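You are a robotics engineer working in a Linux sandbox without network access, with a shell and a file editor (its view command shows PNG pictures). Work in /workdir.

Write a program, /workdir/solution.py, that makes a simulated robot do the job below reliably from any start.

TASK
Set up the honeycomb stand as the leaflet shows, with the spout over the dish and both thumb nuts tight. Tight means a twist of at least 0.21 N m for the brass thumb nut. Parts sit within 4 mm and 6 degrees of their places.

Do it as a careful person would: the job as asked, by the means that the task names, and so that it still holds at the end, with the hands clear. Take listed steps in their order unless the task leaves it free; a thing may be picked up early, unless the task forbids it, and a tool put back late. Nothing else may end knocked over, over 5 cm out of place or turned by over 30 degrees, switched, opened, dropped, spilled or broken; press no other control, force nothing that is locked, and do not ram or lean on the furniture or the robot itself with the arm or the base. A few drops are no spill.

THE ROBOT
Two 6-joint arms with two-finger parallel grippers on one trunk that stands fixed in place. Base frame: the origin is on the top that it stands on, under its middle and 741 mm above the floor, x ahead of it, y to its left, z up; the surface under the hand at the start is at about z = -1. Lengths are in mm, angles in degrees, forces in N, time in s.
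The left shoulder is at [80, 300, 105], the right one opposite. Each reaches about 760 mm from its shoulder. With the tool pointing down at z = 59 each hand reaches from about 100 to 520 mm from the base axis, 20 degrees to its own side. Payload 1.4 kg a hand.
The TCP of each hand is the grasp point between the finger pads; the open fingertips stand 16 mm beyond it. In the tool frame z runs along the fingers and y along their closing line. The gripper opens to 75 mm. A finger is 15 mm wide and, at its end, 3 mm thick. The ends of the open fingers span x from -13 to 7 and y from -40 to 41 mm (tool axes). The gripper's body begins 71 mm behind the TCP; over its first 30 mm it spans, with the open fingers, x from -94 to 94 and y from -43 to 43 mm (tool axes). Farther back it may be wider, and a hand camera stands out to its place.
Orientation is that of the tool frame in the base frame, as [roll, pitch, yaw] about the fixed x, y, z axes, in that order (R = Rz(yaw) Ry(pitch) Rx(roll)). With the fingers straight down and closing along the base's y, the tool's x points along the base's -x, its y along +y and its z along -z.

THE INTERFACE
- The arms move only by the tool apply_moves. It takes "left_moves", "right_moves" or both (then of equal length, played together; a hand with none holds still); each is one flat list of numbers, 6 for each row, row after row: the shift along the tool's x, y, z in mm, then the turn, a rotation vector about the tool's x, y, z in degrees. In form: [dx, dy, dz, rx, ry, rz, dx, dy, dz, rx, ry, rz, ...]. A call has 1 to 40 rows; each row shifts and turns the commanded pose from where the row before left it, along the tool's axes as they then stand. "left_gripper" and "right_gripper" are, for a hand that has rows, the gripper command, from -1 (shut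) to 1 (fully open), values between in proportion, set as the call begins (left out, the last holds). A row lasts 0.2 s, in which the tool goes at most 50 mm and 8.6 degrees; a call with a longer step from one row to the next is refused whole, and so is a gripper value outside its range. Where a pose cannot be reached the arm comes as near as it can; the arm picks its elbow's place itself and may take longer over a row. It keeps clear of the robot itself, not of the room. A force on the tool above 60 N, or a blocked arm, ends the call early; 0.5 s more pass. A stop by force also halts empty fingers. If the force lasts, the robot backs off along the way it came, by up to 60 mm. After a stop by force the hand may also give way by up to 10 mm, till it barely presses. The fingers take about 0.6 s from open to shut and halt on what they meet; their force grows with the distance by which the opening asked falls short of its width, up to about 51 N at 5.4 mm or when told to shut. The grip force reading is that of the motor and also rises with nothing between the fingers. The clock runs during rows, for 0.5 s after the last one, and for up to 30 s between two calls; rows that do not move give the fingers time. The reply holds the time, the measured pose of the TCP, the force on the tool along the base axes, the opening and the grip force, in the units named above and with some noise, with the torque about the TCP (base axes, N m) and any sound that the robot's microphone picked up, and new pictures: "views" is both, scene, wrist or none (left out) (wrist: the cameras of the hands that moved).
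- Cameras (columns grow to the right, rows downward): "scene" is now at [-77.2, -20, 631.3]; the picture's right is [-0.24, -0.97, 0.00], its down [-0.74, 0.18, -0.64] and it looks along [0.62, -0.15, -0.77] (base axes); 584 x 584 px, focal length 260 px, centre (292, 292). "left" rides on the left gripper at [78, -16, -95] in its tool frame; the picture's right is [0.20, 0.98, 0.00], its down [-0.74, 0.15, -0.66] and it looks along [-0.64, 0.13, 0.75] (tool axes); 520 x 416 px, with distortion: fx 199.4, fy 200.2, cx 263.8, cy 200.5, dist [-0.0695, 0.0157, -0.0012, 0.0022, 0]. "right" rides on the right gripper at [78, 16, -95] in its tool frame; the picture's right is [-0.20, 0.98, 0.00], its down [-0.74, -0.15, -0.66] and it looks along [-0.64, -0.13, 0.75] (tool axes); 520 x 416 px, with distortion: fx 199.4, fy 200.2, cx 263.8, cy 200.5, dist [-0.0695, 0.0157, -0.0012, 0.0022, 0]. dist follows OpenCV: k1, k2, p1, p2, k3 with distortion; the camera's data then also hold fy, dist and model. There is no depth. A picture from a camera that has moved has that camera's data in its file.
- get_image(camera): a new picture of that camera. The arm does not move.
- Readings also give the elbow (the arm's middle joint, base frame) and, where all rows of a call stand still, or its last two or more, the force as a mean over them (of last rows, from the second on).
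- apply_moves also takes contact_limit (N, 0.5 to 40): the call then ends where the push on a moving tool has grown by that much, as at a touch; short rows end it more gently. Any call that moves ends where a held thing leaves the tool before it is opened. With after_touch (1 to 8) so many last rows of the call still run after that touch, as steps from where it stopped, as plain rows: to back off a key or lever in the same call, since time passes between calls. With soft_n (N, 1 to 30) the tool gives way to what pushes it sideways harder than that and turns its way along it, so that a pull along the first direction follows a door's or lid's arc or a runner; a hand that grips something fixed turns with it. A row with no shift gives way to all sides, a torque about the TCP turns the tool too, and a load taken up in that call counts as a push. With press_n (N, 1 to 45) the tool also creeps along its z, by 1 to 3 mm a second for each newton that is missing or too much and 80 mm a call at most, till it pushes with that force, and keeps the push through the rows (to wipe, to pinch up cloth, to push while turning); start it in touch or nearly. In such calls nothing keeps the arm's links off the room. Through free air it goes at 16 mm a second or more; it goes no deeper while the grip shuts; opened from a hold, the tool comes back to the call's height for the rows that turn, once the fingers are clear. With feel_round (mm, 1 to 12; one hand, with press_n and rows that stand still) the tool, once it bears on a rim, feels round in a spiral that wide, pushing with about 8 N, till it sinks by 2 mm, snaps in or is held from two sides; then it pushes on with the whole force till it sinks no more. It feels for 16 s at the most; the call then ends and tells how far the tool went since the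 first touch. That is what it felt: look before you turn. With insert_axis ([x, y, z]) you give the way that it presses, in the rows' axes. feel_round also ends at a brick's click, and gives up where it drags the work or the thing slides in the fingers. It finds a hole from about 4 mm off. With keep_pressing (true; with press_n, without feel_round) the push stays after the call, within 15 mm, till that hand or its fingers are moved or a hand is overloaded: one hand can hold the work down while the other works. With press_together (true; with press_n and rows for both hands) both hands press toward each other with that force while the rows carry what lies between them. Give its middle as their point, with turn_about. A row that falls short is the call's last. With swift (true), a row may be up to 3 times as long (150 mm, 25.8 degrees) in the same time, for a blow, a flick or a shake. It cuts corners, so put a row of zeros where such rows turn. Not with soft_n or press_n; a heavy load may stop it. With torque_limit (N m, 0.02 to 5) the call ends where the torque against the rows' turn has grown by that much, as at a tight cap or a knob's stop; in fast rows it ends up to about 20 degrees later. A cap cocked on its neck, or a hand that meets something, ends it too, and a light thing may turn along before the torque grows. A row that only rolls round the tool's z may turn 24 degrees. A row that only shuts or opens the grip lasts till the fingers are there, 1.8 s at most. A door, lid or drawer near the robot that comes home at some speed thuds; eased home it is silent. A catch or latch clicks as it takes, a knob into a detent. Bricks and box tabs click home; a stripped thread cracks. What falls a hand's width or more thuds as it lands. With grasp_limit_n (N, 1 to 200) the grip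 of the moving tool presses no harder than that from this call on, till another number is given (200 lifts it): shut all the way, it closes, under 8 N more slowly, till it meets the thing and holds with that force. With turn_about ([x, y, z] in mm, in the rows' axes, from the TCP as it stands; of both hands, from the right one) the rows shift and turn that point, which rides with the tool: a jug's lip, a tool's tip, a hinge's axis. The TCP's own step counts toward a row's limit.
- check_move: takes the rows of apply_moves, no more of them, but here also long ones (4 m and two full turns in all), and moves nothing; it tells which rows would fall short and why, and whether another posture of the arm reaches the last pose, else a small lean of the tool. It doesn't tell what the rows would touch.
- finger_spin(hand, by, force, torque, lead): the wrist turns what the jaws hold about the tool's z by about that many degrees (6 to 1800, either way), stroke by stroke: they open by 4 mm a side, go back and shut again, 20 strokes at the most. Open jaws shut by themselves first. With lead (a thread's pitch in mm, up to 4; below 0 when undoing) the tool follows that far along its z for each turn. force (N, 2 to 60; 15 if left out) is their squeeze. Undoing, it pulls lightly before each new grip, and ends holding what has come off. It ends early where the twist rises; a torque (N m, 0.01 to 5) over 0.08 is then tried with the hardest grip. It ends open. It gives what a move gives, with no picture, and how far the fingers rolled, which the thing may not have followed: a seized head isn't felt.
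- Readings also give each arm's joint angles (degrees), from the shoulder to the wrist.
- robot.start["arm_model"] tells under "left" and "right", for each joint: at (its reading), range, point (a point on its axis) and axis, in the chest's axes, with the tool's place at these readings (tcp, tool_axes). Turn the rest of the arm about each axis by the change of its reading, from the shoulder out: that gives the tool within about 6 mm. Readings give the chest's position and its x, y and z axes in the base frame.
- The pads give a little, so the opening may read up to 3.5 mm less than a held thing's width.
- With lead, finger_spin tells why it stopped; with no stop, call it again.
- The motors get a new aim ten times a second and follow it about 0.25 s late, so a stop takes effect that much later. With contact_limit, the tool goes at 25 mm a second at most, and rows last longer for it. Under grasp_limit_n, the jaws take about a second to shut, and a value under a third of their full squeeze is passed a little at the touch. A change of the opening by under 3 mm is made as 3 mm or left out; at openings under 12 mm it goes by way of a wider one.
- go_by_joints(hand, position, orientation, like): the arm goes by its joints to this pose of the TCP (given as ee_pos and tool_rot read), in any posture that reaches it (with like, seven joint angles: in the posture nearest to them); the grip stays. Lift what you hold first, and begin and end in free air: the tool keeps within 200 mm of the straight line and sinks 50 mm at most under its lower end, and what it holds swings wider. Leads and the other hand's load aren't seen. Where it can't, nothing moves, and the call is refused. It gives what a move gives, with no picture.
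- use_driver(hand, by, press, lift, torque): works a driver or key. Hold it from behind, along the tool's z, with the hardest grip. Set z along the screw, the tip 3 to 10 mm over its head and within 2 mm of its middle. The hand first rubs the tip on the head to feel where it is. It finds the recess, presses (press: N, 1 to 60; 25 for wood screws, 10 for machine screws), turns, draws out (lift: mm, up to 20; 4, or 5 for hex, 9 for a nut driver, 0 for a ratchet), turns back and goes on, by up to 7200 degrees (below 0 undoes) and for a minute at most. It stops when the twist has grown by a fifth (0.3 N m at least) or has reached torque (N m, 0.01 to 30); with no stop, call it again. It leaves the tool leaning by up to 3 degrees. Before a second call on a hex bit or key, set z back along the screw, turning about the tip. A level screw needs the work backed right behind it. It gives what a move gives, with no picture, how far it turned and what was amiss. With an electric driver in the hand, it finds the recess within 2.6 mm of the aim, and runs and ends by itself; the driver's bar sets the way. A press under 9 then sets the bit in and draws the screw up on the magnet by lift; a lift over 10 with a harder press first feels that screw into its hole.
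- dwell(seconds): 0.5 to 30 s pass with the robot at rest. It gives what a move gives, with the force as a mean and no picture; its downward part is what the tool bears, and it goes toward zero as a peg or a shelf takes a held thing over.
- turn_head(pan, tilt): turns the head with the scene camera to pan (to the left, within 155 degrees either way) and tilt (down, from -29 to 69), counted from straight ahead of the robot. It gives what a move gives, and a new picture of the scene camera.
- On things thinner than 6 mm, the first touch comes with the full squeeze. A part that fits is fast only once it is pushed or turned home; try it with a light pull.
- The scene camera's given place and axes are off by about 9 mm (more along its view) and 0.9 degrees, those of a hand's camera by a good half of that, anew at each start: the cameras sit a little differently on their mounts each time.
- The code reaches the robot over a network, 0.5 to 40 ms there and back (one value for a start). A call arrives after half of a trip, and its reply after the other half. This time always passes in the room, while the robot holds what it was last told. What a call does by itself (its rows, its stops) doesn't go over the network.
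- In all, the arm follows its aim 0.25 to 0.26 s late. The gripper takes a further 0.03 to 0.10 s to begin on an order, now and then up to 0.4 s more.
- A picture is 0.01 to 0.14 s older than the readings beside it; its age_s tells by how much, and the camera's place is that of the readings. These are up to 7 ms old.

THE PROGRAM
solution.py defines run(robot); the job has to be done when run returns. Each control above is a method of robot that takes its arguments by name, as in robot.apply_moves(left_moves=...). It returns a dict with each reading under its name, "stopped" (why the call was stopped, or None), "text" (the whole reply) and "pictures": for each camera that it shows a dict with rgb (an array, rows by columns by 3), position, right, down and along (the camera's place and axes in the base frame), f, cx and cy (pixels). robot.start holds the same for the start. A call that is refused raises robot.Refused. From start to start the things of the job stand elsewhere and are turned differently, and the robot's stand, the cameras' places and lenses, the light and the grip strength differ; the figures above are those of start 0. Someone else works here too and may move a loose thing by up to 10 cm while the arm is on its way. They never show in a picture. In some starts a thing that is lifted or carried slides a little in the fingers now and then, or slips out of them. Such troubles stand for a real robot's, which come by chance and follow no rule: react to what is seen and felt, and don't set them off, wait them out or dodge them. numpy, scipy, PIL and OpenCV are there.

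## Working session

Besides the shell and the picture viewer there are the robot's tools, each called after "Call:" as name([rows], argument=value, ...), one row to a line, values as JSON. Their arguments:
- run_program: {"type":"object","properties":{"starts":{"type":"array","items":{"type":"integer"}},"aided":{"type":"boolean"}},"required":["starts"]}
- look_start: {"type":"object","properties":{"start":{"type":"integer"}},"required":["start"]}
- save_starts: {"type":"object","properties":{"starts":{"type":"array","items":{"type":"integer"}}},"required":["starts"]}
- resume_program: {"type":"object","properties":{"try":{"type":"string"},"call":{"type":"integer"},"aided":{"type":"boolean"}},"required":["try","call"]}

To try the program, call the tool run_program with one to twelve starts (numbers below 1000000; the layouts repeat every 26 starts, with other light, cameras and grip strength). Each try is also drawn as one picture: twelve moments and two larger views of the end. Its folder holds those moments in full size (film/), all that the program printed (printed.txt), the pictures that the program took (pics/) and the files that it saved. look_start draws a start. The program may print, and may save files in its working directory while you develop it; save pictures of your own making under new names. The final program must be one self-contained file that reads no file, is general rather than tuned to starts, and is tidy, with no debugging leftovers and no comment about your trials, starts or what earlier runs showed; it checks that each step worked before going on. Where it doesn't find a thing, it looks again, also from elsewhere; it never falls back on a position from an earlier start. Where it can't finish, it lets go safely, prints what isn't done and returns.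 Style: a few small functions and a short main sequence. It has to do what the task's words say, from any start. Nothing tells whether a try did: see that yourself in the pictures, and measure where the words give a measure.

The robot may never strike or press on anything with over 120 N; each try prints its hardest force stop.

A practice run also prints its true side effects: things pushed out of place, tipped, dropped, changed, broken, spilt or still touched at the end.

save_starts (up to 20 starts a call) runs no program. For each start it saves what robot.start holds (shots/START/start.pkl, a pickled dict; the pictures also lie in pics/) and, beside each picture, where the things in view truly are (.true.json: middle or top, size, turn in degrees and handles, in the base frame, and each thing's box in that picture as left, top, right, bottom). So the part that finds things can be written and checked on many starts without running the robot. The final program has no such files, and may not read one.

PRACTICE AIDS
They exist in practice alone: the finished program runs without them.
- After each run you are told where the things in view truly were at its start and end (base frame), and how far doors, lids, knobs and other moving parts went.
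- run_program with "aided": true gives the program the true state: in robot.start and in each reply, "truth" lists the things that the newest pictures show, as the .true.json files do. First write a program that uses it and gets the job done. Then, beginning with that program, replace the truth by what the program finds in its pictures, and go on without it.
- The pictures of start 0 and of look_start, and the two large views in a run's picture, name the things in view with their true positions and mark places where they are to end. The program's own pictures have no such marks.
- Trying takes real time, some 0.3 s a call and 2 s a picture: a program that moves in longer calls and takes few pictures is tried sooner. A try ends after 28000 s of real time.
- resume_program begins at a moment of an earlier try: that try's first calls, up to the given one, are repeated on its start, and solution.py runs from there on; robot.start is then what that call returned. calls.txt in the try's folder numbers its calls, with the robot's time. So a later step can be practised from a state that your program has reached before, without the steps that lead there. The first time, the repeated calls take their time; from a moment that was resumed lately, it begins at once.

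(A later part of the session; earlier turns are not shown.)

```bash
cd /workdir && cat dev/ed.py && grep -n "IN_HAND\|SLID\|\.total" src/*.py tmp/full.py dev/*.py | cut -c1-170; cat src/10_geometry.py src/20_parts.py
```

```text
def sub(p,a,b,n=1):
    p=path(p); s=open(p).read(); assert s.count(a)>=1,(p,a); open(p,'w').write(s.replace(a,b) if n==0 else s.replace(a,b,n))
def cut(p,a,b,new):
    p=path(p); s=open(p).read(); i=s.index(a); j=s.index(b,i) if b else len(s); open(p,'w').write(s[:i]+new+s[j:])
def path(p):
    import glob
    return glob.glob(f'/workdir/src/{p}_*.py')[0] if isinstance(p,int) else p
src/50_planning.py:232:        self.total = total
src/60_handling.py:3:IN_HAND = (4, 0.8, 4, 1.2, 4, 1.8)  # a thing may slide and swivel between the pads, but hardly tip
src/60_handling.py:4:SLID = (12, 0.8, 12, 1.2, 4, 1.8)
src/60_handling.py:91:    thing.put(inv(G), arm, IN_HAND)
src/70_assembly.py:79:        self.thing.error.spread[:] = IN_HAND if astray < 3.5 else SLID
"""Sets up the honeycomb stand: dish, posts, gutter, comb frame, top bar and thumb nuts.

The robot calibrates its arms and cameras on what it sees, finds the parts by their edges, plans
grasps and paths on box models, and steers each part home with both hand cameras.
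Lengths are in mm, angles in degrees. Poses are 4 x 4 matrices in a frame with the table at z = 0.
"""
import contextlib
import copy
import functools
import itertools

import cv2
import numpy as np
from scipy import fft
from scipy.ndimage import gaussian_filter
from scipy.spatial.distance import cdist
from scipy.spatial.transform import Rotation

cv2.setNumThreads(1)
RNG = np.random.default_rng(0)
X, Y, Z = np.eye(3)


class Trouble(Exception):
    """A step did not work."""


class NoWay(Trouble):
    """No move was found, and none was made."""


def best_of(rated):
    """Of tuples that begin with a score, the rest of the one with the highest."""
    return max(rated, key=lambda entry: entry[0])[1:]


# ---------------------------------------------------------------- poses

def pose(shift=(0, 0, 0), turn=(0, 0, 0)):
    """Poses from shifts and rotation vectors; both may be stacked."""
    shift, turn = np.broadcast_arrays(np.asarray(shift, float), np.radians(turn))
    T = np.zeros(shift.shape[:-1] + (4, 4))
    T[..., :3, :3] = Rotation.from_rotvec(turn.reshape(-1, 3).copy()).as_matrix().reshape(T.shape[:-2] + (3, 3))
    T[..., :3, 3], T[..., 3, 3] = shift, 1
    return T


def euler(shift, roll_pitch_yaw):
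    return pose(shift, Rotation.from_euler("xyz", roll_pitch_yaw, True).as_rotvec(degrees=True))


def shifted(axis, by):
    return pose(np.multiply.outer(by, axis))


def turned(axis, by):
    return pose(turn=np.multiply.outer(by, axis))


def inv(T):
    out = np.zeros_like(T)
    out[..., :3, :3] = np.swapaxes(T[..., :3, :3], -1, -2)
    out[..., :3, 3:], out[..., 3, 3] = -out[..., :3, :3] @ T[..., :3, 3:], 1
    return out


def apply(T, points):
    return np.asarray(points) @ np.swapaxes(T[..., :3, :3], -1, -2) + (T[..., None, :3, 3] if T.ndim > 2 else T[:3, 3])


def twist(T):
    """Shift and rotation vector of one pose."""
    return np.r_[T[:3, 3], Rotation.from_matrix(T[:3, :3]).as_rotvec(degrees=True)]


def screws(T):
    """Columns: how the room's origin moves and turns (radians) per mm and per degree along the axes of T."""
    spin = np.radians(T[:3, :3])
    return np.block([[T[:3, :3], np.cross(T[:3, 3], spin.T).T], [0 * spin, spin]])


def norm(v):
    return np.sqrt(np.einsum("...i,...i", v, v))


def unit(v):
    return v / (norm(v)[..., None] + 1e-12)


def box_gaps(points, solids, halves):
    """Distance from each point to the nearest solid."""
    return norm(np.maximum(np.abs(apply(inv(solids), points)) - halves[:, None], 0)).min(0)


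def line(A, B, mm, degrees=4):
    """Poses from just after A to B in even steps."""
    d = twist(inv(A) @ B)
    n = int(max(norm(d[:3]) / mm, norm(d[3:]) / degrees)) + 1
    share = np.arange(1, n + 1)[:, None] / n
    return A @ pose(share * d[:3], share * d[3:])


# ---------------------------------------------------------------- kinematics

SIDE = {"left": 1, "right": -1}
LINKS = np.array([(60, 0, 64), (20, 0, 41), (0, 0, 264), (245, 0, 60), (74, 0, 0), (0, 0, 0)], float)
AXES = [2, 1, 1, 1, 2, 0]
RANGE = np.array([(-145, 145), (-70, 115), (-70, 85), (-88, 88), (-80, 80), (-118, 118)], float)
FLANGE = pose((166.25, 0, -44), (0, 90, 0))
MASSES = np.array([0.1, 1.24, 0.85, 0.46, 0.35, 0.5])
MASS_CENTRES = np.array([(0, 0, 20), (0, 0, 132), (120, 0, 55), (50, 0, 20), (30, 0, 0), (85, 0, -10)], float)
GIVE = np.array([0, 0.06, 0.07, 0.25, 0.9, 0.8])  # degrees per N m that the motors don't see


def frames(hand, q):
    """Frames of the six links and the tool for (stacked) joint angles."""
    q = np.radians(q)
    T, out = shifted(Y, 300 * SIDE[hand]), []
    for k, (link, axis) in enumerate(zip(LINKS, AXES)):
        S = np.tile(np.eye(4), q.shape[:-1] + (1, 1))
        a, b = (axis + 1) % 3, (axis + 2) % 3
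        S[..., a, a] = S[..., b, b] = np.cos(q[..., k])
        S[..., b, a], S[..., a, b], S[..., :3, 3] = np.sin(q[..., k]), -np.sin(q[..., k]), link
        T = T @ S
        out.append(T)
    return np.stack(out + [T @ FLANGE], -3)


def angles(hand, T):
    """Joint angles for (stacked) tool poses; out of reach, the elbow leaves its range."""
    W = T @ inv(FLANGE)
    x, y, z = np.moveaxis(W[..., :3, 3] - (60, 300 * SIDE[hand], 105), -1, 0)
    swing = np.arctan2(y, x)
    c, s = np.cos(swing)[..., None], np.sin(swing)[..., None]
    ahead, across = c * W[..., 0, :3] + s * W[..., 1, :3], c * W[..., 1, :3] - s * W[..., 0, :3]
    pitch = np.arctan2(-W[..., 2, 0], ahead[..., 0])
    r, z = np.hypot(x, y) - 20 - 74 * np.cos(pitch), z + 74 * np.sin(pitch)
    upper, fore, far = 264, np.hypot(245, 60), np.hypot(r, z)
    shoulder = np.arctan2(r, z) - np.arccos(np.clip((upper ** 2 + far ** 2 - fore ** 2) / (2 * upper * far), -1, 1))
    slope = np.arctan2(upper * np.cos(shoulder) - z, r - upper * np.sin(shoulder)) + np.arctan2(60, 245)
    return np.degrees(np.stack([swing, shoulder, slope - shoulder, pitch - slope,
                                np.arcsin(np.clip(across[..., 0], -1, 1)),
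                                np.arctan2(-across[..., 2], across[..., 1])], -1))


def joint_screws(F):
    return np.transpose([screws(F[k])[:, 3 + axis] for k, axis in enumerate(AXES)])


def leeway(q):
    """Degrees to the nearest joint limit, or less where the arm is nearly straight or the wrist near the first joint's axis."""
    upper, fore, hand = np.moveaxis(np.radians(np.cumsum(q[..., 1:4], -1)), -1, 0)
    out = 20 + 264 * np.sin(upper) + 245 * np.cos(fore) + 60 * np.sin(fore) + 74 * np.cos(hand)
    return np.min([np.minimum(q - RANGE[:, 0], RANGE[:, 1] - q).min(-1), (out - 60) / 6, (q[..., 2] + 76) ** 2 / 130], 0)


def sag(q):
    """How far each joint gives under the arm's weight."""
    F = frames("left", q)[..., :6, :3, :]
    centres = np.einsum("...kij,kj->...ki", F[..., :3], MASS_CENTRES) + F[..., 3]
    beyond = np.triu(np.ones((6, 6))) * MASSES
    lever = beyond @ centres - beyond.sum(1)[:, None] * F[..., 3]
    axes = np.einsum("...kij,kj->...ki", F[..., :3], np.eye(3)[AXES])
    return GIVE * 9.81e-3 * (lever[..., 0] * axes[..., 1] - lever[..., 1] * axes[..., 0])


def beads(*chains):
    """Overlapping spheres (x, y, z, radius) along chains of such spheres."""
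    out = []
    for chain in chains:
        chain = np.array(chain, float)
        out.append(chain[:1])
        for a, b in zip(chain, chain[1:]):
            out.append(np.linspace(a, b, int(norm((b - a)[:3]) / max(0.65 * (a[3] + b[3]), 10)) + 2)[1:])
    return np.vstack(out)


FINGER = beads([(4, 2, 13, 3), (-5, 12, -57, 13), (-82, 13, -59, 13), (-38, 9, -32, 9), (-1, 2, 11, 3)],
               [(-18, 9, -28, 9)])
PALM = beads(*[[(-1, y, -75, 12), (-83, y, -75, 12)] for y in (-28, 0, 28)],
             [(-44, 0, -105, 31), (-44, 0, -185, 34)], [(-82, 0, -97, 14)])
CAMERA = beads([(-8, -5, -122, 7), (66, -15, -114, 7)], [(89, -18, -109, 19)])
LIMBS = {0: beads([(15, 0, 41, 56)]), 1: beads([(0, 0, 60, 48), (0, 0, 264, 50)]),
         2: beads([(245, 0, 60, 48), (25, 0, 40, 62)]), 3: beads([(40, 0, 40, 34), (74, 0, 65, 44)])}
FEET = pose([(60, 300, 40), (60, -300, 40), (0, 0, 30)]), np.array([(16, 85, 0), (16, 85, 0), (22, 22, 4)])


def hand_spheres(hand, opening):
    """Centres and radii of the hand in its tool frame, for (stacked) openings."""
    spheres = np.vstack([FINGER, FINGER * (1, -1, 1, 1), PALM, CAMERA * (1, SIDE[hand], 1, 1)])
    share = np.repeat((0.5, -0.5, 0), (len(FINGER), len(FINGER), len(PALM) + len(CAMERA)))
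    return spheres[:, :3] + np.multiply.outer(opening, np.outer(share, Y)), spheres[:, 3]


def guard(hand, q, opening):
    """How far the hand is from where the robot stops it, short of the feet of the arms and the pole, and of its own upper arm."""
    F, (centres, radii) = frames(hand, q), hand_spheres(hand, opening)
    centres = apply(F[..., 6, :, :], centres)
    gap = box_gaps(centres.reshape(-1, 3), *FEET).reshape(centres.shape[:-1]) - 30
    for k in (0, 1):
        for sphere in LIMBS[k]:
            gap = np.minimum(gap, norm(centres - apply(F[..., k, :, :], [sphere[:3]])) - sphere[3])
    return (gap - np.minimum(radii, 13)).min(-1)


# ---------------------------------------------------------------- the parts

def box(x0, x1, y0, y1, z0, z1, T=np.eye(4)):
    """A solid as its pose and its half sizes."""
    return T @ pose(((x0 + x1) / 2, (y0 + y1) / 2, (z0 + z1) / 2)), np.abs([x1 - x0, y1 - y0, z1 - z0]) / 2


def drum(r, z0, z1, y=0):
    return [box(-0.92 * r, 0.92 * r, -0.38 * r, 0.38 * r, z0, z1, pose(y * Y, a * Z)) for a in (0, 45, 90, 135)]


def edges(*corners, bulge=(0, 0)):
    """Samples (point, step, bulge) along a polyline. A bulge makes it the outline of a round body."""
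    out = []
    for a, b in zip(np.array(corners, float), np.array(corners[1:], float)):
        n = int(norm(b - a) / 2.5) + 1
        share = (np.arange(n)[:, None] + 0.5) / n
        out.append(np.c_[a + share * (b - a), np.tile((b - a) / n, (n, 1)), np.interp(share, (0, 1), bulge)])
    return out


def loop(outline, z):
    return edges(*[(x, y, z) for x, y in outline + outline[:1]])


def prism(outline, z0, z1):
    return loop(outline, z0) + loop(outline, z1) + [edges((x, y, z0), (x, y, z1))[0] for x, y in outline]


def rectangle(a, b, x=0, y=0):
    return [(x - a, y - b), (x + a, y - b), (x + a, y + b), (x - a, y + b)]


def circle(r, x=0, y=0):
    return [(x + r * np.cos(a), y + r * np.sin(a)) for a in np.linspace(0, 2 * np.pi, int(r) + 9)[1:]]


def flanks(x, z0, z1, r0, r1):
    return edges((x, 0, z0), (x, 0, z1), bulge=(r0, r1)) + edges((x, 0, z1), (x, 0, z0), bulge=(r1, r0))


class Shape:
    """Solids, visible edges, tint (warm, light, dark), the turn about z that leaves it the same,
    its other resting turns, where it can be pinched (centre, closing line, width), and its weight."""

    def __init__(self, name, solids, lines, tint, period=360, tumbles=(), pinches=(), weight=0):
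        self.name, self.tint, self.period, self.pinches, self.weight = name, np.float32(tint), period, pinches, weight
        self.solids, self.halves = map(np.array, zip(*solids))
        self.edges = np.vstack(lines)
        self.corners = apply(self.solids, self.halves[:, None] * list(itertools.product((-1, 1), repeat=3)))
        self.centre = (self.corners.min((0, 1)) + self.corners.max((0, 1))) / 2
        self.radius = norm(self.corners - self.centre).max()
        points = np.vstack([apply(T, list(itertools.product(*[np.linspace(-h, h, int(h / 11) + 2) for h in half])))
                            for T, half in solids])
        self.points = points[np.unique(points // 12, axis=0, return_index=True)[1]]
        self.lengthwise = np.eye(3)[np.ptp(points, axis=0).argmax()] * bool(period)
        turns = pose(turn=[(0, 0, 0), *tumbles]) @ pose(-self.centre)
        self.rests, self.ways = [self.grounded(T) for T in turns], turned(Z, np.arange(0, 360, period or 15))

    def grounded(self, T):
        return shifted(Z, -apply(T, self.corners)[..., 2].min()) @ T

    def settled(self, T):
        """The pose in which it comes to rest when it is let go over the table, tipped about its x axis at most."""
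        rest = max(self.rests, key=lambda R: R[2, :3] @ T[2, :3])
        return pose(apply(T, self.centre) * (1, 1, 0), np.degrees(np.arctan2(T[1, 0], T[0, 0])) * Z) @ rest


BOTH, NOWHERE = (1, -1), shifted(Z, -1000)
WARM, LIGHT, DARK = np.eye(3)
BASE = Shape("base", [box(-150, 150, -79, 79, 0, 28)] + drum(31, 28, 34, -42),
             prism(rectangle(150, 79), 0, 28) + loop(circle(31, y=-42), 34) + loop(circle(27, y=-42), 34)
             + loop(rectangle(11.4, 23.4, 110, 29), 28) + loop(rectangle(11.4, 23.4, -110, 29), 28), WARM)
DISH = Shape("dish", drum(29, 24, 34) + drum(26, 0, 24),
             loop(circle(30), 34) + loop(circle(27), 34) + loop(circle(26), 0) + flanks(0, 0, 34, 26, 30),
             LIGHT - WARM, 0, [180 * X],
             [((28 * x, 28 * y, 28), (x, y, 0), 3) for x, y in circle(1)] + [((0, 0, 28), (x, y, 0), 59) for x, y in circle(1)], 0.6)
POST = Shape("post", [box(-11, 3, -23, 23, 0, 190), box(-11, 11, -23, 23, 0, 66), box(-6.1, -1.9, -2.1, 2.1, 190, 209)]
             + [box(-11, 11, 13 * s, 23 * s, 0, 190) for s in BOTH],
             [edges((x, y, 2), (x, y, 190))[0] for x, y in rectangle(11, 23)] + loop(rectangle(11, 23), 2)
             + loop([(11, 15), (11, 23), (-11, 23), (-11, -23), (11, -23), (11, -15), (3, -15), (3, 15)], 190)
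             + edges((11, 13, 186), (11, 13, 66), (11, -13, 66), (11, -13, 186)) + flanks(-4, 191, 209, 3, 3),
             WARM, 360, [90 * Y, -90 * Y, 90 * X, -90 * X],
             [((0, 0, z), Y, 46) for z in (15, 60, 90, 120, 150, 178)] + [((0, 0, 52), X, 22)]
             + [((0, 13 * s, z), X, 22) for z in (90, 130, 175) for s in BOTH], 1.3)
POST_TOP, STUD = copy.copy(POST), copy.copy(POST)
STUD.edges = POST.edges[POST.edges[:, 2] > 190.5]
POST_TOP.edges = POST.edges[(POST.edges[:, 2] > 189) & (np.abs(POST.edges[:, 1]) < 16)]
TRAY = [(10, -43), (94, 0), (94, 43), (-94, 43), (-94, 0), (-10, -43)]
GUTTER = Shape("gutter", [box(-94, 94, 41, 43, 0, 22), box(-94, 94, 0, 43, 0, 9)]
               + [solid for s in BOTH for solid in (
                   box(92 * s, 94 * s, 0, 43, 0, 22), box(92 * s, 106 * s, 9, 33, 0, 22),
                   box(-47, 47, 0, 2, 0, 22, pose((52 * s, -21.5, 0), 27.1 * s * Z)),
                   box(-47, 47, 0, 40, 0, 3, pose((52 * s, -21.5, 0), 27.1 * s * Z)))],
               edges(*[(x, y, 22) for x, y in TRAY]) + loop(TRAY, 2) + [edges((x, y, 2), (x, y, 22))[0] for x, y in TRAY]
               + edges(*[(x, y, 22) for x, y in ((9, -41.2), (92, 1.2), (92, 41), (-92, 41), (-92, 1.2), (-9, -41.2))])
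               + prism(rectangle(6, 12, 100, 21), 0, 22) + prism(rectangle(6, 12, -100, 21), 0, 22),
               0.3 * LIGHT - WARM, 360, [180 * X, -90 * X],
               [((x, 42, 19.5), Y, 2) for x in (-70, -35, 0, 35, 70)]
               + [((x * s, 0.512 * x - 47, 12.5 + 0.04 * x), (43 * s, -84, 0), 2) for x in (22, 45, 68) for s in BOTH], 1.8)
FRAME = Shape("comb frame", [box(-106, 106, -12, 12, 0, 100)],
              prism(rectangle(106, 12), 0, 100) + edges((-98, 12, 10), (-98, 12, 90), (98, 12, 90), (98, 12, 10))
              + edges((-98, -12, 10), (-98, -12, 90), (98, -12, 90), (98, -12, 10)), WARM, 180, [0 * X, 90 * X],
              [((x, 0, 94), Y, 24) for x in range(-80, 81, 20)], 4.7)
BAR = Shape("top bar", [box(-127, 127, -18, 18, 0, 12)],
            prism(rectangle(127, 18), 0, 12) + [e for s in BOTH for z in (0, 12) for e in loop(circle(3.8, 114 * s), z)],
            WARM, 180, [90 * X],
            [((x, 0, 8), Y, 36) for x in range(-90, 91, 30)] + [((x, 6 * s, 6), Z, 12) for x in (-60, 0, 60) for s in BOTH], 0.7)
NUT = Shape("thumb nut", drum(14, 5, 16) + drum(8, 0, 5),
            [e for r, z in ((14, 16), (2.6, 16), (14, 5), (8, 0), (2.6, 0)) for e in loop(circle(r), z)]
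            + flanks(0, 5, 16, 14, 14) + flanks(0, 0, 5, 8, 8),
            WARM, 0, [90 * X, 180 * X], [((0, 0, 10.5), X, 28), ((0, 0, 8), Z, 16)], 0.6)
for reversible in (FRAME, BAR):
    reversible.ways = np.vstack([reversible.ways, reversible.ways @ pose(2 * reversible.centre, 180 * X)])
CRADLE = Shape("comb holder", [box(-115, 115, -40, 40, 0, 22)], prism(rectangle(115, 40), 0, 22), DARK, 180)
BLOCK = Shape("post holder", [box(-75, 75, -40, 40, 0, 28)], prism(rectangle(75, 40), 0, 28), DARK, 180, [90 * X, 90 * Y])
LEAFLET = Shape("leaflet", [box(-210, 210, -4, 0, 0, 303, pose((0, y, 1), lean * X)) for y, lean in ((127, 29.2), (-169, -29.2))],
                edges((-211, 127, 1), (211, 127, 1), (211, -21, 266), (-211, -21, 266), (-211, 127, 1)), LIGHT, 180)
UNSEEN = Shape("what the leaflet hides", [box(-330, 330, -500, -40, 0, 270)], loop(rectangle(330, 230, y=-270), 0), DARK)
PLATE = Shape("arm plate", [box(-40, 40, -104, 104, 0, 12)], prism(rectangle(40, 104), 0, 12), DARK)
CLARITY = {POST: 0.48, FRAME: 0.48, BAR: 0.46, GUTTER: 0.36, BASE: 0.33, DISH: 0.32, NUT: 0.3}  # the share of its edges that shows


class Unknown:
    """Six numbers that pictures can correct, and how far off they may be."""

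    def __init__(self, *spread):
        self.value, self.mean, self.spread = np.zeros(6), np.zeros(6), np.repeat(spread, 6 // len(spread)).astype(float)

    def pose(self):
        return pose(self.value[:3], self.value[3:])


class Thing:
    """A part that lies in the room, or rides on an arm's tool or on another part."""

    def __init__(self, shape, T=NOWHERE):
        self.shape, self.weight, self.missing = shape, shape.weight, False
        self.put(T)

    def put(self, T, on=None, spread=(1, 1)):
        self.on, self.error = on, Unknown(*spread)
        self.pivot = pose(0 * Z if isinstance(on, Arm) else T[:3, 3] if on else apply(T, self.shape.centre))
        self.offset = inv(self.pivot) @ T

    def doubt(self, *spread):
        self.put(self.local(), self.on, spread)
        return self

    def local(self):
        return self.pivot @ self.error.pose() @ self.offset

    def pose(self):
        return self.on.pose() @ self.local() if self.on else self.local()

    def middle(self):
        return apply(self.pose(), self.shape.centre)

    def chain(self, view):
        """Its pose when the view was taken, and how each unknown moves it."""
        under, moves = self.on.chain(view) if self.on else (np.eye(4), {})
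        return under @ self.local(), {**moves, self.error: screws(under @ self.pivot @ self.error.pose())}
```

```bash
cd /workdir && cat src/30_arms.py; sed -n 1,150p src/40_vision.py
```

```text
# ---------------------------------------------------------------- the arms

MOUNT = {"left": euler((76.7, -15.6, -95), (-41.05, 0, 78.3)), "right": euler((76.7, 15.6, -95), (-41.05, 0, 101.7))}
MIRROR = {"left": 1, "right": np.array([-1, 1, 1, 1, -1, -1])}
PARKED, FAR_BACK = np.array([(65, 12, -42, 80, 0, 0), (130, 45, -64, 60, 0, 0)], float)
LEVERS = np.array([8, 8, 7, 4.5, 3.5, 2.5])  # about how many mm the hand moves per degree of each joint
STIFFNESS = np.radians([80, 80, 80, 10, 10, 10]) * 1000  # N mm per degree
GRAIN = np.repeat((0.1, 0.01), 3)  # the robot rounds its rows to this
EMPTY = 0.8  # a narrower grip holds nothing
PLAY, SLACK = np.array([0.11, 0, 0, 0, 0, 0]), np.array([0.1, 0.06, 0.06, 0.1, 0.12, 0.15])


class Stance:
    """An arm's readings while it rests, and how far off they are in postures like this one."""

    def __init__(self, arm, q):
        self.arm, self.q, self.slack = arm, q, arm.slack

    def joints(self):
        q = self.q + self.arm.offsets.value + self.slack.value
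        return q + sag(q)


class Arm:
    """One arm with its calibration. Joint angles are true ones, unless they are called read or aimed."""

    def __init__(self, room, hand):
        self.room, self.hand, self.seat = room, hand, pose((60, 300 * SIDE[hand], 0))
        self.foot, self.offsets = Unknown(10, 1.2), Unknown(0.1, 0.7, 0.7, 2.5, 2.5, 2.5)
        self.mount, self.slack = Unknown(3, 3, 5, 0.4, 0.4, 0.4), Unknown(*SLACK)
        self.aim = self.goal = self.reading(room.robot.start)
        self.command = frames(hand, self.aim)[6]
        self.stance, self.trim, self.mishaps = Stance(self, self.aim), np.zeros(6), []
        self.note(room.robot.start)

    @property
    def other(self):
        return next(arm for arm in self.room.arms if arm is not self)

    @property
    def berth(self):
        return self.room.parking * MIRROR[self.hand]

    @property
    def load(self):
        return next((thing for thing in self.room.things if thing.on is self), None)

    def reading(self, reply):
        return angles(self.hand, euler(reply[self.hand + "_ee_pos"], reply[self.hand + "_tool_rot"]))

    def note(self, reply):
        self.read, self.opening = self.reading(reply), reply[self.hand + "_gripper_width"]
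        self.stance = Stance(self, np.clip(self.stance.q, self.read - PLAY, self.read + PLAY))

    def stand(self):
        return self.seat @ self.foot.pose() @ inv(self.seat)

    def frames(self, q):
        return self.stand() @ frames(self.hand, q)

    def solve(self, T):
        return angles(self.hand, inv(self.stand()) @ T)

    def leeway(self, q, opening=None):
        """Postures in which something went wrong count as close to a limit. Given an opening, the robot's guard is one too."""
        read = q - self.offsets.value
        limits = [leeway(read)] + [1.2 + norm((q - bad) * LEVERS) / 25 for bad in self.mishaps]
        return np.min(limits if opening is None else limits + [1 + guard(self.hand, read, opening) / 3], 0)

    def worry(self, q):
        """What speaks against a posture: the limits and the mishaps that are near it."""
        return 3 * np.exp(-np.abs(self.leeway(q)) / 5) + sum(3 * np.exp(-norm((q - bad) * LEVERS) / 80) for bad in self.mishaps)

    def pose(self):
        return self.frames(self.stance.joints())[6]

    def chain(self, view):
        """The tool's pose when the view was taken, and how each unknown moves it."""
        stance = view.stances[self]
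        F = self.frames(stance.joints())
        moves = joint_screws(F)
        return F[6], {self.foot: screws(self.seat @ self.foot.pose()), self.offsets: moves, stance.slack: moves}

    def spheres(self, q, opening, load=None):
        """Centres and radii: the load, the hand, then the links from the wrist back to the shoulder."""
        F = self.frames(q)
        bodies = [(6, apply(load.local(), load.shape.points), np.full(len(load.shape.points), 2))] if load else []
        bodies += [(6, *hand_spheres(self.hand, opening))] + [(k, LIMBS[k][:, :3], LIMBS[k][:, 3]) for k in (3, 2, 1, 0)]
        return (np.concatenate([apply(F[..., k, :, :], centres) for k, centres, _ in bodies], -2),
                np.concatenate([radii for _, _, radii in bodies]))

    def body(self, q=None, opening=None, load=None):
        """The spheres that the other arm must keep out of."""
        centres, radii = self.spheres(self.stance.joints() if q is None else q, opening or self.opening, load)
        return np.c_[centres, radii + 8]

    def strain(self, q):
        """How far the springy joints must be aimed beyond q for each newton that the load weighs."""
        F, load = self.frames(q), self.load
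        return np.degrees(np.r_[Z, np.cross(apply(F[6] @ load.local(), load.shape.centre), Z)] @ joint_screws(F)) / STIFFNESS

    def weigh(self):
        """Judges the load's weight from how far the joints give."""
        usual, strain = self.load.shape.weight, self.strain(self.goal)
        extra = strain @ (self.aim - self.read - usual * strain) / (strain @ strain + 3 / usual ** 2)
        self.load.weight = usual + np.clip(extra, -0.4 * usual, 0.4 * usual)

    def send(self, aims, opening=None, **options):
        """Aims at one set of joint angles per row."""
        self.room.busy = self
        if opening is not None:
            options[self.hand + "_gripper"] = float(np.clip(opening / 37.5 - 1, -1, 1))
        aims = np.vstack([self.aim, np.clip(aims, *(RANGE + (0.7, -0.7)).T)])
        sizes = [norm(step.reshape(2, 3)) / (47, 8.1) for step in steps(self.hand, aims)]
        aims = np.vstack([np.linspace(a, b, int(size.max()) + 2)[1:] for a, b, size in zip(aims, aims[1:], sizes)])
        for part in np.array_split(aims, (len(aims) + 39) // 40):
            rows, command = [], self.command
            for T in frames(self.hand, part)[:, 6]:
                rows += ((twist(inv(command) @ T) / GRAIN).round() * GRAIN).tolist()
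                command = command @ pose(rows[-6:-3], rows[-3:])
            reply = self.room.call("apply_moves", **{self.hand + "_moves": rows}, **options)
            self.aim, self.command = part[-1], command
            if reply["stopped"] or "out of reach" in reply["text"]:
                self.halt(reply)
                raise Trouble(reply["stopped"] or "out of reach")

    def halt(self, reply):
        """Aims the arm at where it stands, as its aim is not known after a call that ended early."""
        self.aim, self.command = self.read, frames(self.hand, self.read)[6]
        self.goal, self.trim = self.stance.joints(), np.zeros(6)
        with contextlib.suppress(Trouble):
            self.room.call("go_by_joints", hand=self.hand, position=reply[self.hand + "_ee_pos"],
                           orientation=reply[self.hand + "_tool_rot"], like=reply[self.hand + "_joint angles"])

    def play(self, path, opening=None, push=0, **options):
        """Moves through joint angles, bearing the load's weight less a push."""
        path, load = np.array(path), self.load
        aims = path - sag(path) - self.offsets.value + self.trim
        if load:
            aims += [(load.weight - push) * self.strain(q) for q in path]
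        self.goal = path[-1]
        self.send(aims, opening, **options)
        if load and self.opening < EMPTY:
            raise Trouble("it slipped out of the fingers")

    def anchor(self, share=0.7):
        """From now on, makes up for how far the arm has come to rest from its goal."""
        miss = np.clip(self.trim + share * (self.goal - self.stance.joints()), -2.5, 2.5) - self.trim
        self.trim, self.goal = self.trim + miss, self.goal - miss

    def glide(self, T, mm=8, **options):
        """Moves the tool in a straight line, as far as it gets."""
        path = self.solve(line(self.frames(self.goal)[6], T, mm))
        within = np.minimum.accumulate(self.leeway(path)) > -4
        self.play(path[within] if within.any() else [self.goal], **options)
        if not within.all():
            raise Trouble("out of reach")


def steps(hand, q):
    """The rows that lead through joint angles."""
    T = frames(hand, q)[:, 6]
    return np.array([twist(step) for step in inv(T[:-1]) @ T[1:]])


def ramp(a, b, mm=40):
    """Joint angles that ease from a to b."""
    size = norm(steps("left", np.linspace(a, b, 9)).reshape(-1, 2, 3)).max(0) / (mm, mm / 5.5)
    return a + np.outer(0.5 - 0.5 * np.cos(np.linspace(0, np.pi, int(12.5 * size.max()) + 3)[1:]), b - a)
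# ---------------------------------------------------------------- seeing

POLE = beads([(-5, 0, 30, 52), (-5, 0, 75, 48)], [(-10, 0, 115, 24), (-140, 0, 480, 24)], [(-110, 0, 590, 95)])
OPPONENT = np.float32([(0.33, 0.34, 0.33), (0.7, 0, -0.7), (0.35, -0.7, 0.35)])
SHADE = np.float32(1 / 64)  # the unit in which smoothed pictures are kept


class View:
    """A picture with the arms' stances at that moment."""

    def __init__(self, picture, arms, arm=None, mount=None):
        self.arm, self.mount = arm, arm.mount if arm else mount
        self.stances, self.openings = {a: a.stance for a in arms}, {a: a.opening for a in arms}
        self.rgb = np.ascontiguousarray(picture["rgb"], np.uint8)
        self.image = np.int16(cv2.GaussianBlur(np.float32(self.rgb) @ OPPONENT.T, (0, 0), 0.6) / SHADE)
        self.focal = np.array([picture["f"], picture.get("fy", picture["f"])])
        self.centre, self.dist = np.array([picture["cx"], picture["cy"]]) - 0.5, np.array(picture.get("dist", np.zeros(5)))
        self.given, self.slack = pose(picture["position"]), Unknown(0.5, 0.1)
        self.given[:3, :3] = Rotation.from_matrix(np.c_[picture["right"], picture["down"], picture["along"]]).as_matrix()

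    def chain(self):
        """The camera's pose, and how each unknown moves it."""
        if self.arm:
            tool, moves = self.arm.chain(self)
            C = tool @ MOUNT[self.arm.hand] @ self.mount.pose()
        else:
            C = self.given @ self.slack.pose() @ self.mount.pose()
            moves = {self.slack: screws(C)}
        return C, {**moves, self.mount: screws(C)}

    def project(self, points):
        """Pixels of points in the camera's frame, and which of them lie in the picture."""
        k1, k2, p1, p2 = map(float, self.dist[:4])
        depth = np.maximum(points[..., 2], 1)
        x, y = points[..., 0] / depth, points[..., 1] / depth
        r2 = np.minimum(x * x + y * y, 9)
        scale = 1 + r2 * (k1 + k2 * r2) + 2 * (p1 * y + p2 * x)
        u = (x * scale + p2 * r2) * float(self.focal[0]) + float(self.centre[0])
        v = (y * scale + p1 * r2) * float(self.focal[1]) + float(self.centre[1])
        inside = (depth > 20) & (r2 < 3.5) & (u > 3) & (v > 3) & (u < self.rgb.shape[1] - 4) & (v < self.rgb.shape[0] - 4)
        return np.stack([u, v], -1), inside

    def rays(self, pixels):
        flat = cv2.undistortPoints(((pixels - self.centre) / self.focal)[:, None], np.eye(3), self.dist)[:, 0]
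        return unit(np.c_[flat, np.ones(len(flat))])

    def blockers(self, things):
        """All that can hide something: solids and spheres."""
        spheres = [np.c_[a.spheres(s.joints(), self.openings[a])] for a, s in self.stances.items()]
        return [(t.chain(self)[0], t.shape) for t in things], np.vstack(spheres + [POLE])


def free_length(eye, rays, placed, spheres):
    """How far each ray from the eye gets."""
    to = spheres[:, :3] - eye
    along = np.float32(rays) @ np.float32(to.T)
    hit = along > np.sqrt(np.maximum(norm(to) ** 2 - spheres[:, 3] ** 2, 900))
    length = (along - np.float32(spheres[:, 3])).min(1, where=hit, initial=1e4)
    for T, shape in placed:
        to = apply(T, shape.centre) - eye
        near = (rays @ to) ** 2 > to @ to - shape.radius ** 2
        if near.any():
            A = inv(T @ shape.solids)
            way = A[:, :3, :3] @ rays[near].T + 1e-9
            middle, half = -apply(A, eye[None]).transpose(0, 2, 1) / way, np.abs((shape.halves[..., None] - 0.3) / way)
            enter, leave = (middle - half).max(1), (middle + half).min(1)
            length[near] = np.minimum(length[near], np.where((leave > enter) & (enter > 0), enter, 1e4).min(0))
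    return length


def outline(view, C, T, shape, blockers):
    """A part's visible edge samples, some pixels apart: points, pixels and the edges' directions in the picture."""
    points, steps = apply(T, shape.edges[:, :3]), shape.edges[:, 3:6] @ T[:3, :3].T
    points += shape.edges[:, 6:] * unit(np.cross(steps, points - C[:3, 3]))
    (pixels, ahead), (inside, _) = view.project(apply(inv(C), np.array([points, points + steps])))
    keep = np.flatnonzero(np.diff(np.cumsum(norm(ahead - pixels) * inside) // 3.5, prepend=0))
    keep = keep[np.unique(pixels[keep] // 2.5 @ (1, 1000), return_index=True)[1]]
    sight = points[keep] - C[:3, 3]
    keep = keep[free_length(C[:3, 3], unit(sight), *blockers) > norm(sight) - 0.5]
    return points[keep], pixels[keep], unit(ahead - pixels)[keep]


def crossings(view, pixels, along, reach):
    """Offsets and strengths of the six clearest edges that run beside each sample."""
    across = along[:, ::-1] * (1, -1)
    offsets = np.arange(-reach - 2, reach + 2.1, 0.5)
    rows = [cv2.remap(view.image, np.float32((pixels + side * along)[:, None] + across[:, None] * offsets[:, None]),
                      None, cv2.INTER_CUBIC, borderMode=cv2.BORDER_REPLICATE) * SHADE for side in (-1.5, 0, 1.5)]
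    mean = sum(rows) / 3
    slope, skew = norm(mean[:, 2:] - mean[:, :-2]), norm(rows[2] - rows[0])[:, 2:-2] / 3
    a, b, c = slope[:, :-2], slope[:, 1:-1], slope[:, 2:]
    clutter = cv2.blur(slope, (21, 1))[:, 1:-1]
    strength = ((b > a) & (b >= c)) * b ** 2 / (b ** 2 + (1.2 + 0.8 * clutter) ** 2 + (3 * skew) ** 2)
    place = offsets[2:-2] + np.clip(0.25 * (c - a) / np.maximum(2 * b - a - c, 1e-6), -0.5, 0.5)
    best = np.argsort(-strength, 1)[:, :6]
    return np.take_along_axis(place, best, 1), np.take_along_axis(strength, best, 1) ** 2


def columns(free, moves, against):
    """How the free unknowns, in units of their spread, move one body against another."""
    zero = np.zeros((6, 6))
    return np.hstack([(moves.get(u, zero) - against.get(u, zero)) * u.spread for u in free])


def edge_terms(views, things, scenery, free, loose):
    """For all visible samples: pixels per unknown, the edges found beside them, and whose samples they are."""
    terms = [(np.zeros((0, 6 * len(free))), np.zeros((0, 6)), np.zeros((0, 6)), np.zeros(0, int))]
    for view in views:
        (C, camera_moves), blockers = view.chain(), view.blockers({*scenery, *things})
        for k, thing in enumerate(things):
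            T, moves = thing.chain(view)
            points, pixels, along = outline(view, C, T, thing.shape, blockers)
            if len(points):
                nudged = view.project(apply(inv(C), points[:, None] + 0.1 * np.eye(3)))[0]
                push = 10 * np.einsum("nij,nj->ni", nudged - pixels[:, None], along[:, ::-1] * (1, -1))
                J = np.c_[push, np.cross(points, push)] @ columns(free, moves, camera_moves)
                reach = int(np.clip(2 * loose * norm(J).max(), 3, 24))
                terms.append((J, *crossings(view, pixels, along, reach), np.full(len(J), k)))
    return [np.concatenate(t) for t in zip(*terms)]


def align(J, offsets, strengths, H, g, starts):
    """Draws the samples onto the edges from many starts at once. Gives the best step and how well each sample fits."""
    steps = RNG.normal(size=(starts, len(g))) * np.linspace(0, 1.4, starts)[:, None] ** 0.5
    for blur in (3, 3, 2, 2, 1.4, 1.4, 1, 1, 0.7, 0.6, 0.6)[0 if starts > 1 else 5:]:
        miss = offsets - (steps @ J.T)[..., None]
        pull = strengths * np.exp(-0.5 * (miss / blur) ** 2)
        fit = pull.sum(-1)
        score = np.log(fit + 0.15).sum(1) + steps @ g - 0.5 * (steps @ H * steps).sum(1)
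        order = np.argsort(-score)[:1 + len(steps) * (blur > 0.6) * 3 // 4]
        share = 0.6 / (fit[order] + 0.15) / blur ** 2
        ahead = (share * (pull * offsets).sum(-1)[order]) @ J + g
        steps = np.linalg.solve(J.T * (share * fit[order])[:, None] @ J + H, ahead[..., None])[..., 0]
    return steps[0], np.minimum(fit[order[0]], 1)


def advance(free, step):
    for unknown, part in zip(free, step.reshape(-1, 6)):
        unknown.value = unknown.value + part * unknown.spread


def restore(free, values):
    for unknown, value in zip(free, values):
        unknown.value = value


def prior(free):
    return np.eye(6 * len(free)), -np.concatenate([(u.value - u.mean) / u.spread for u in free])
```

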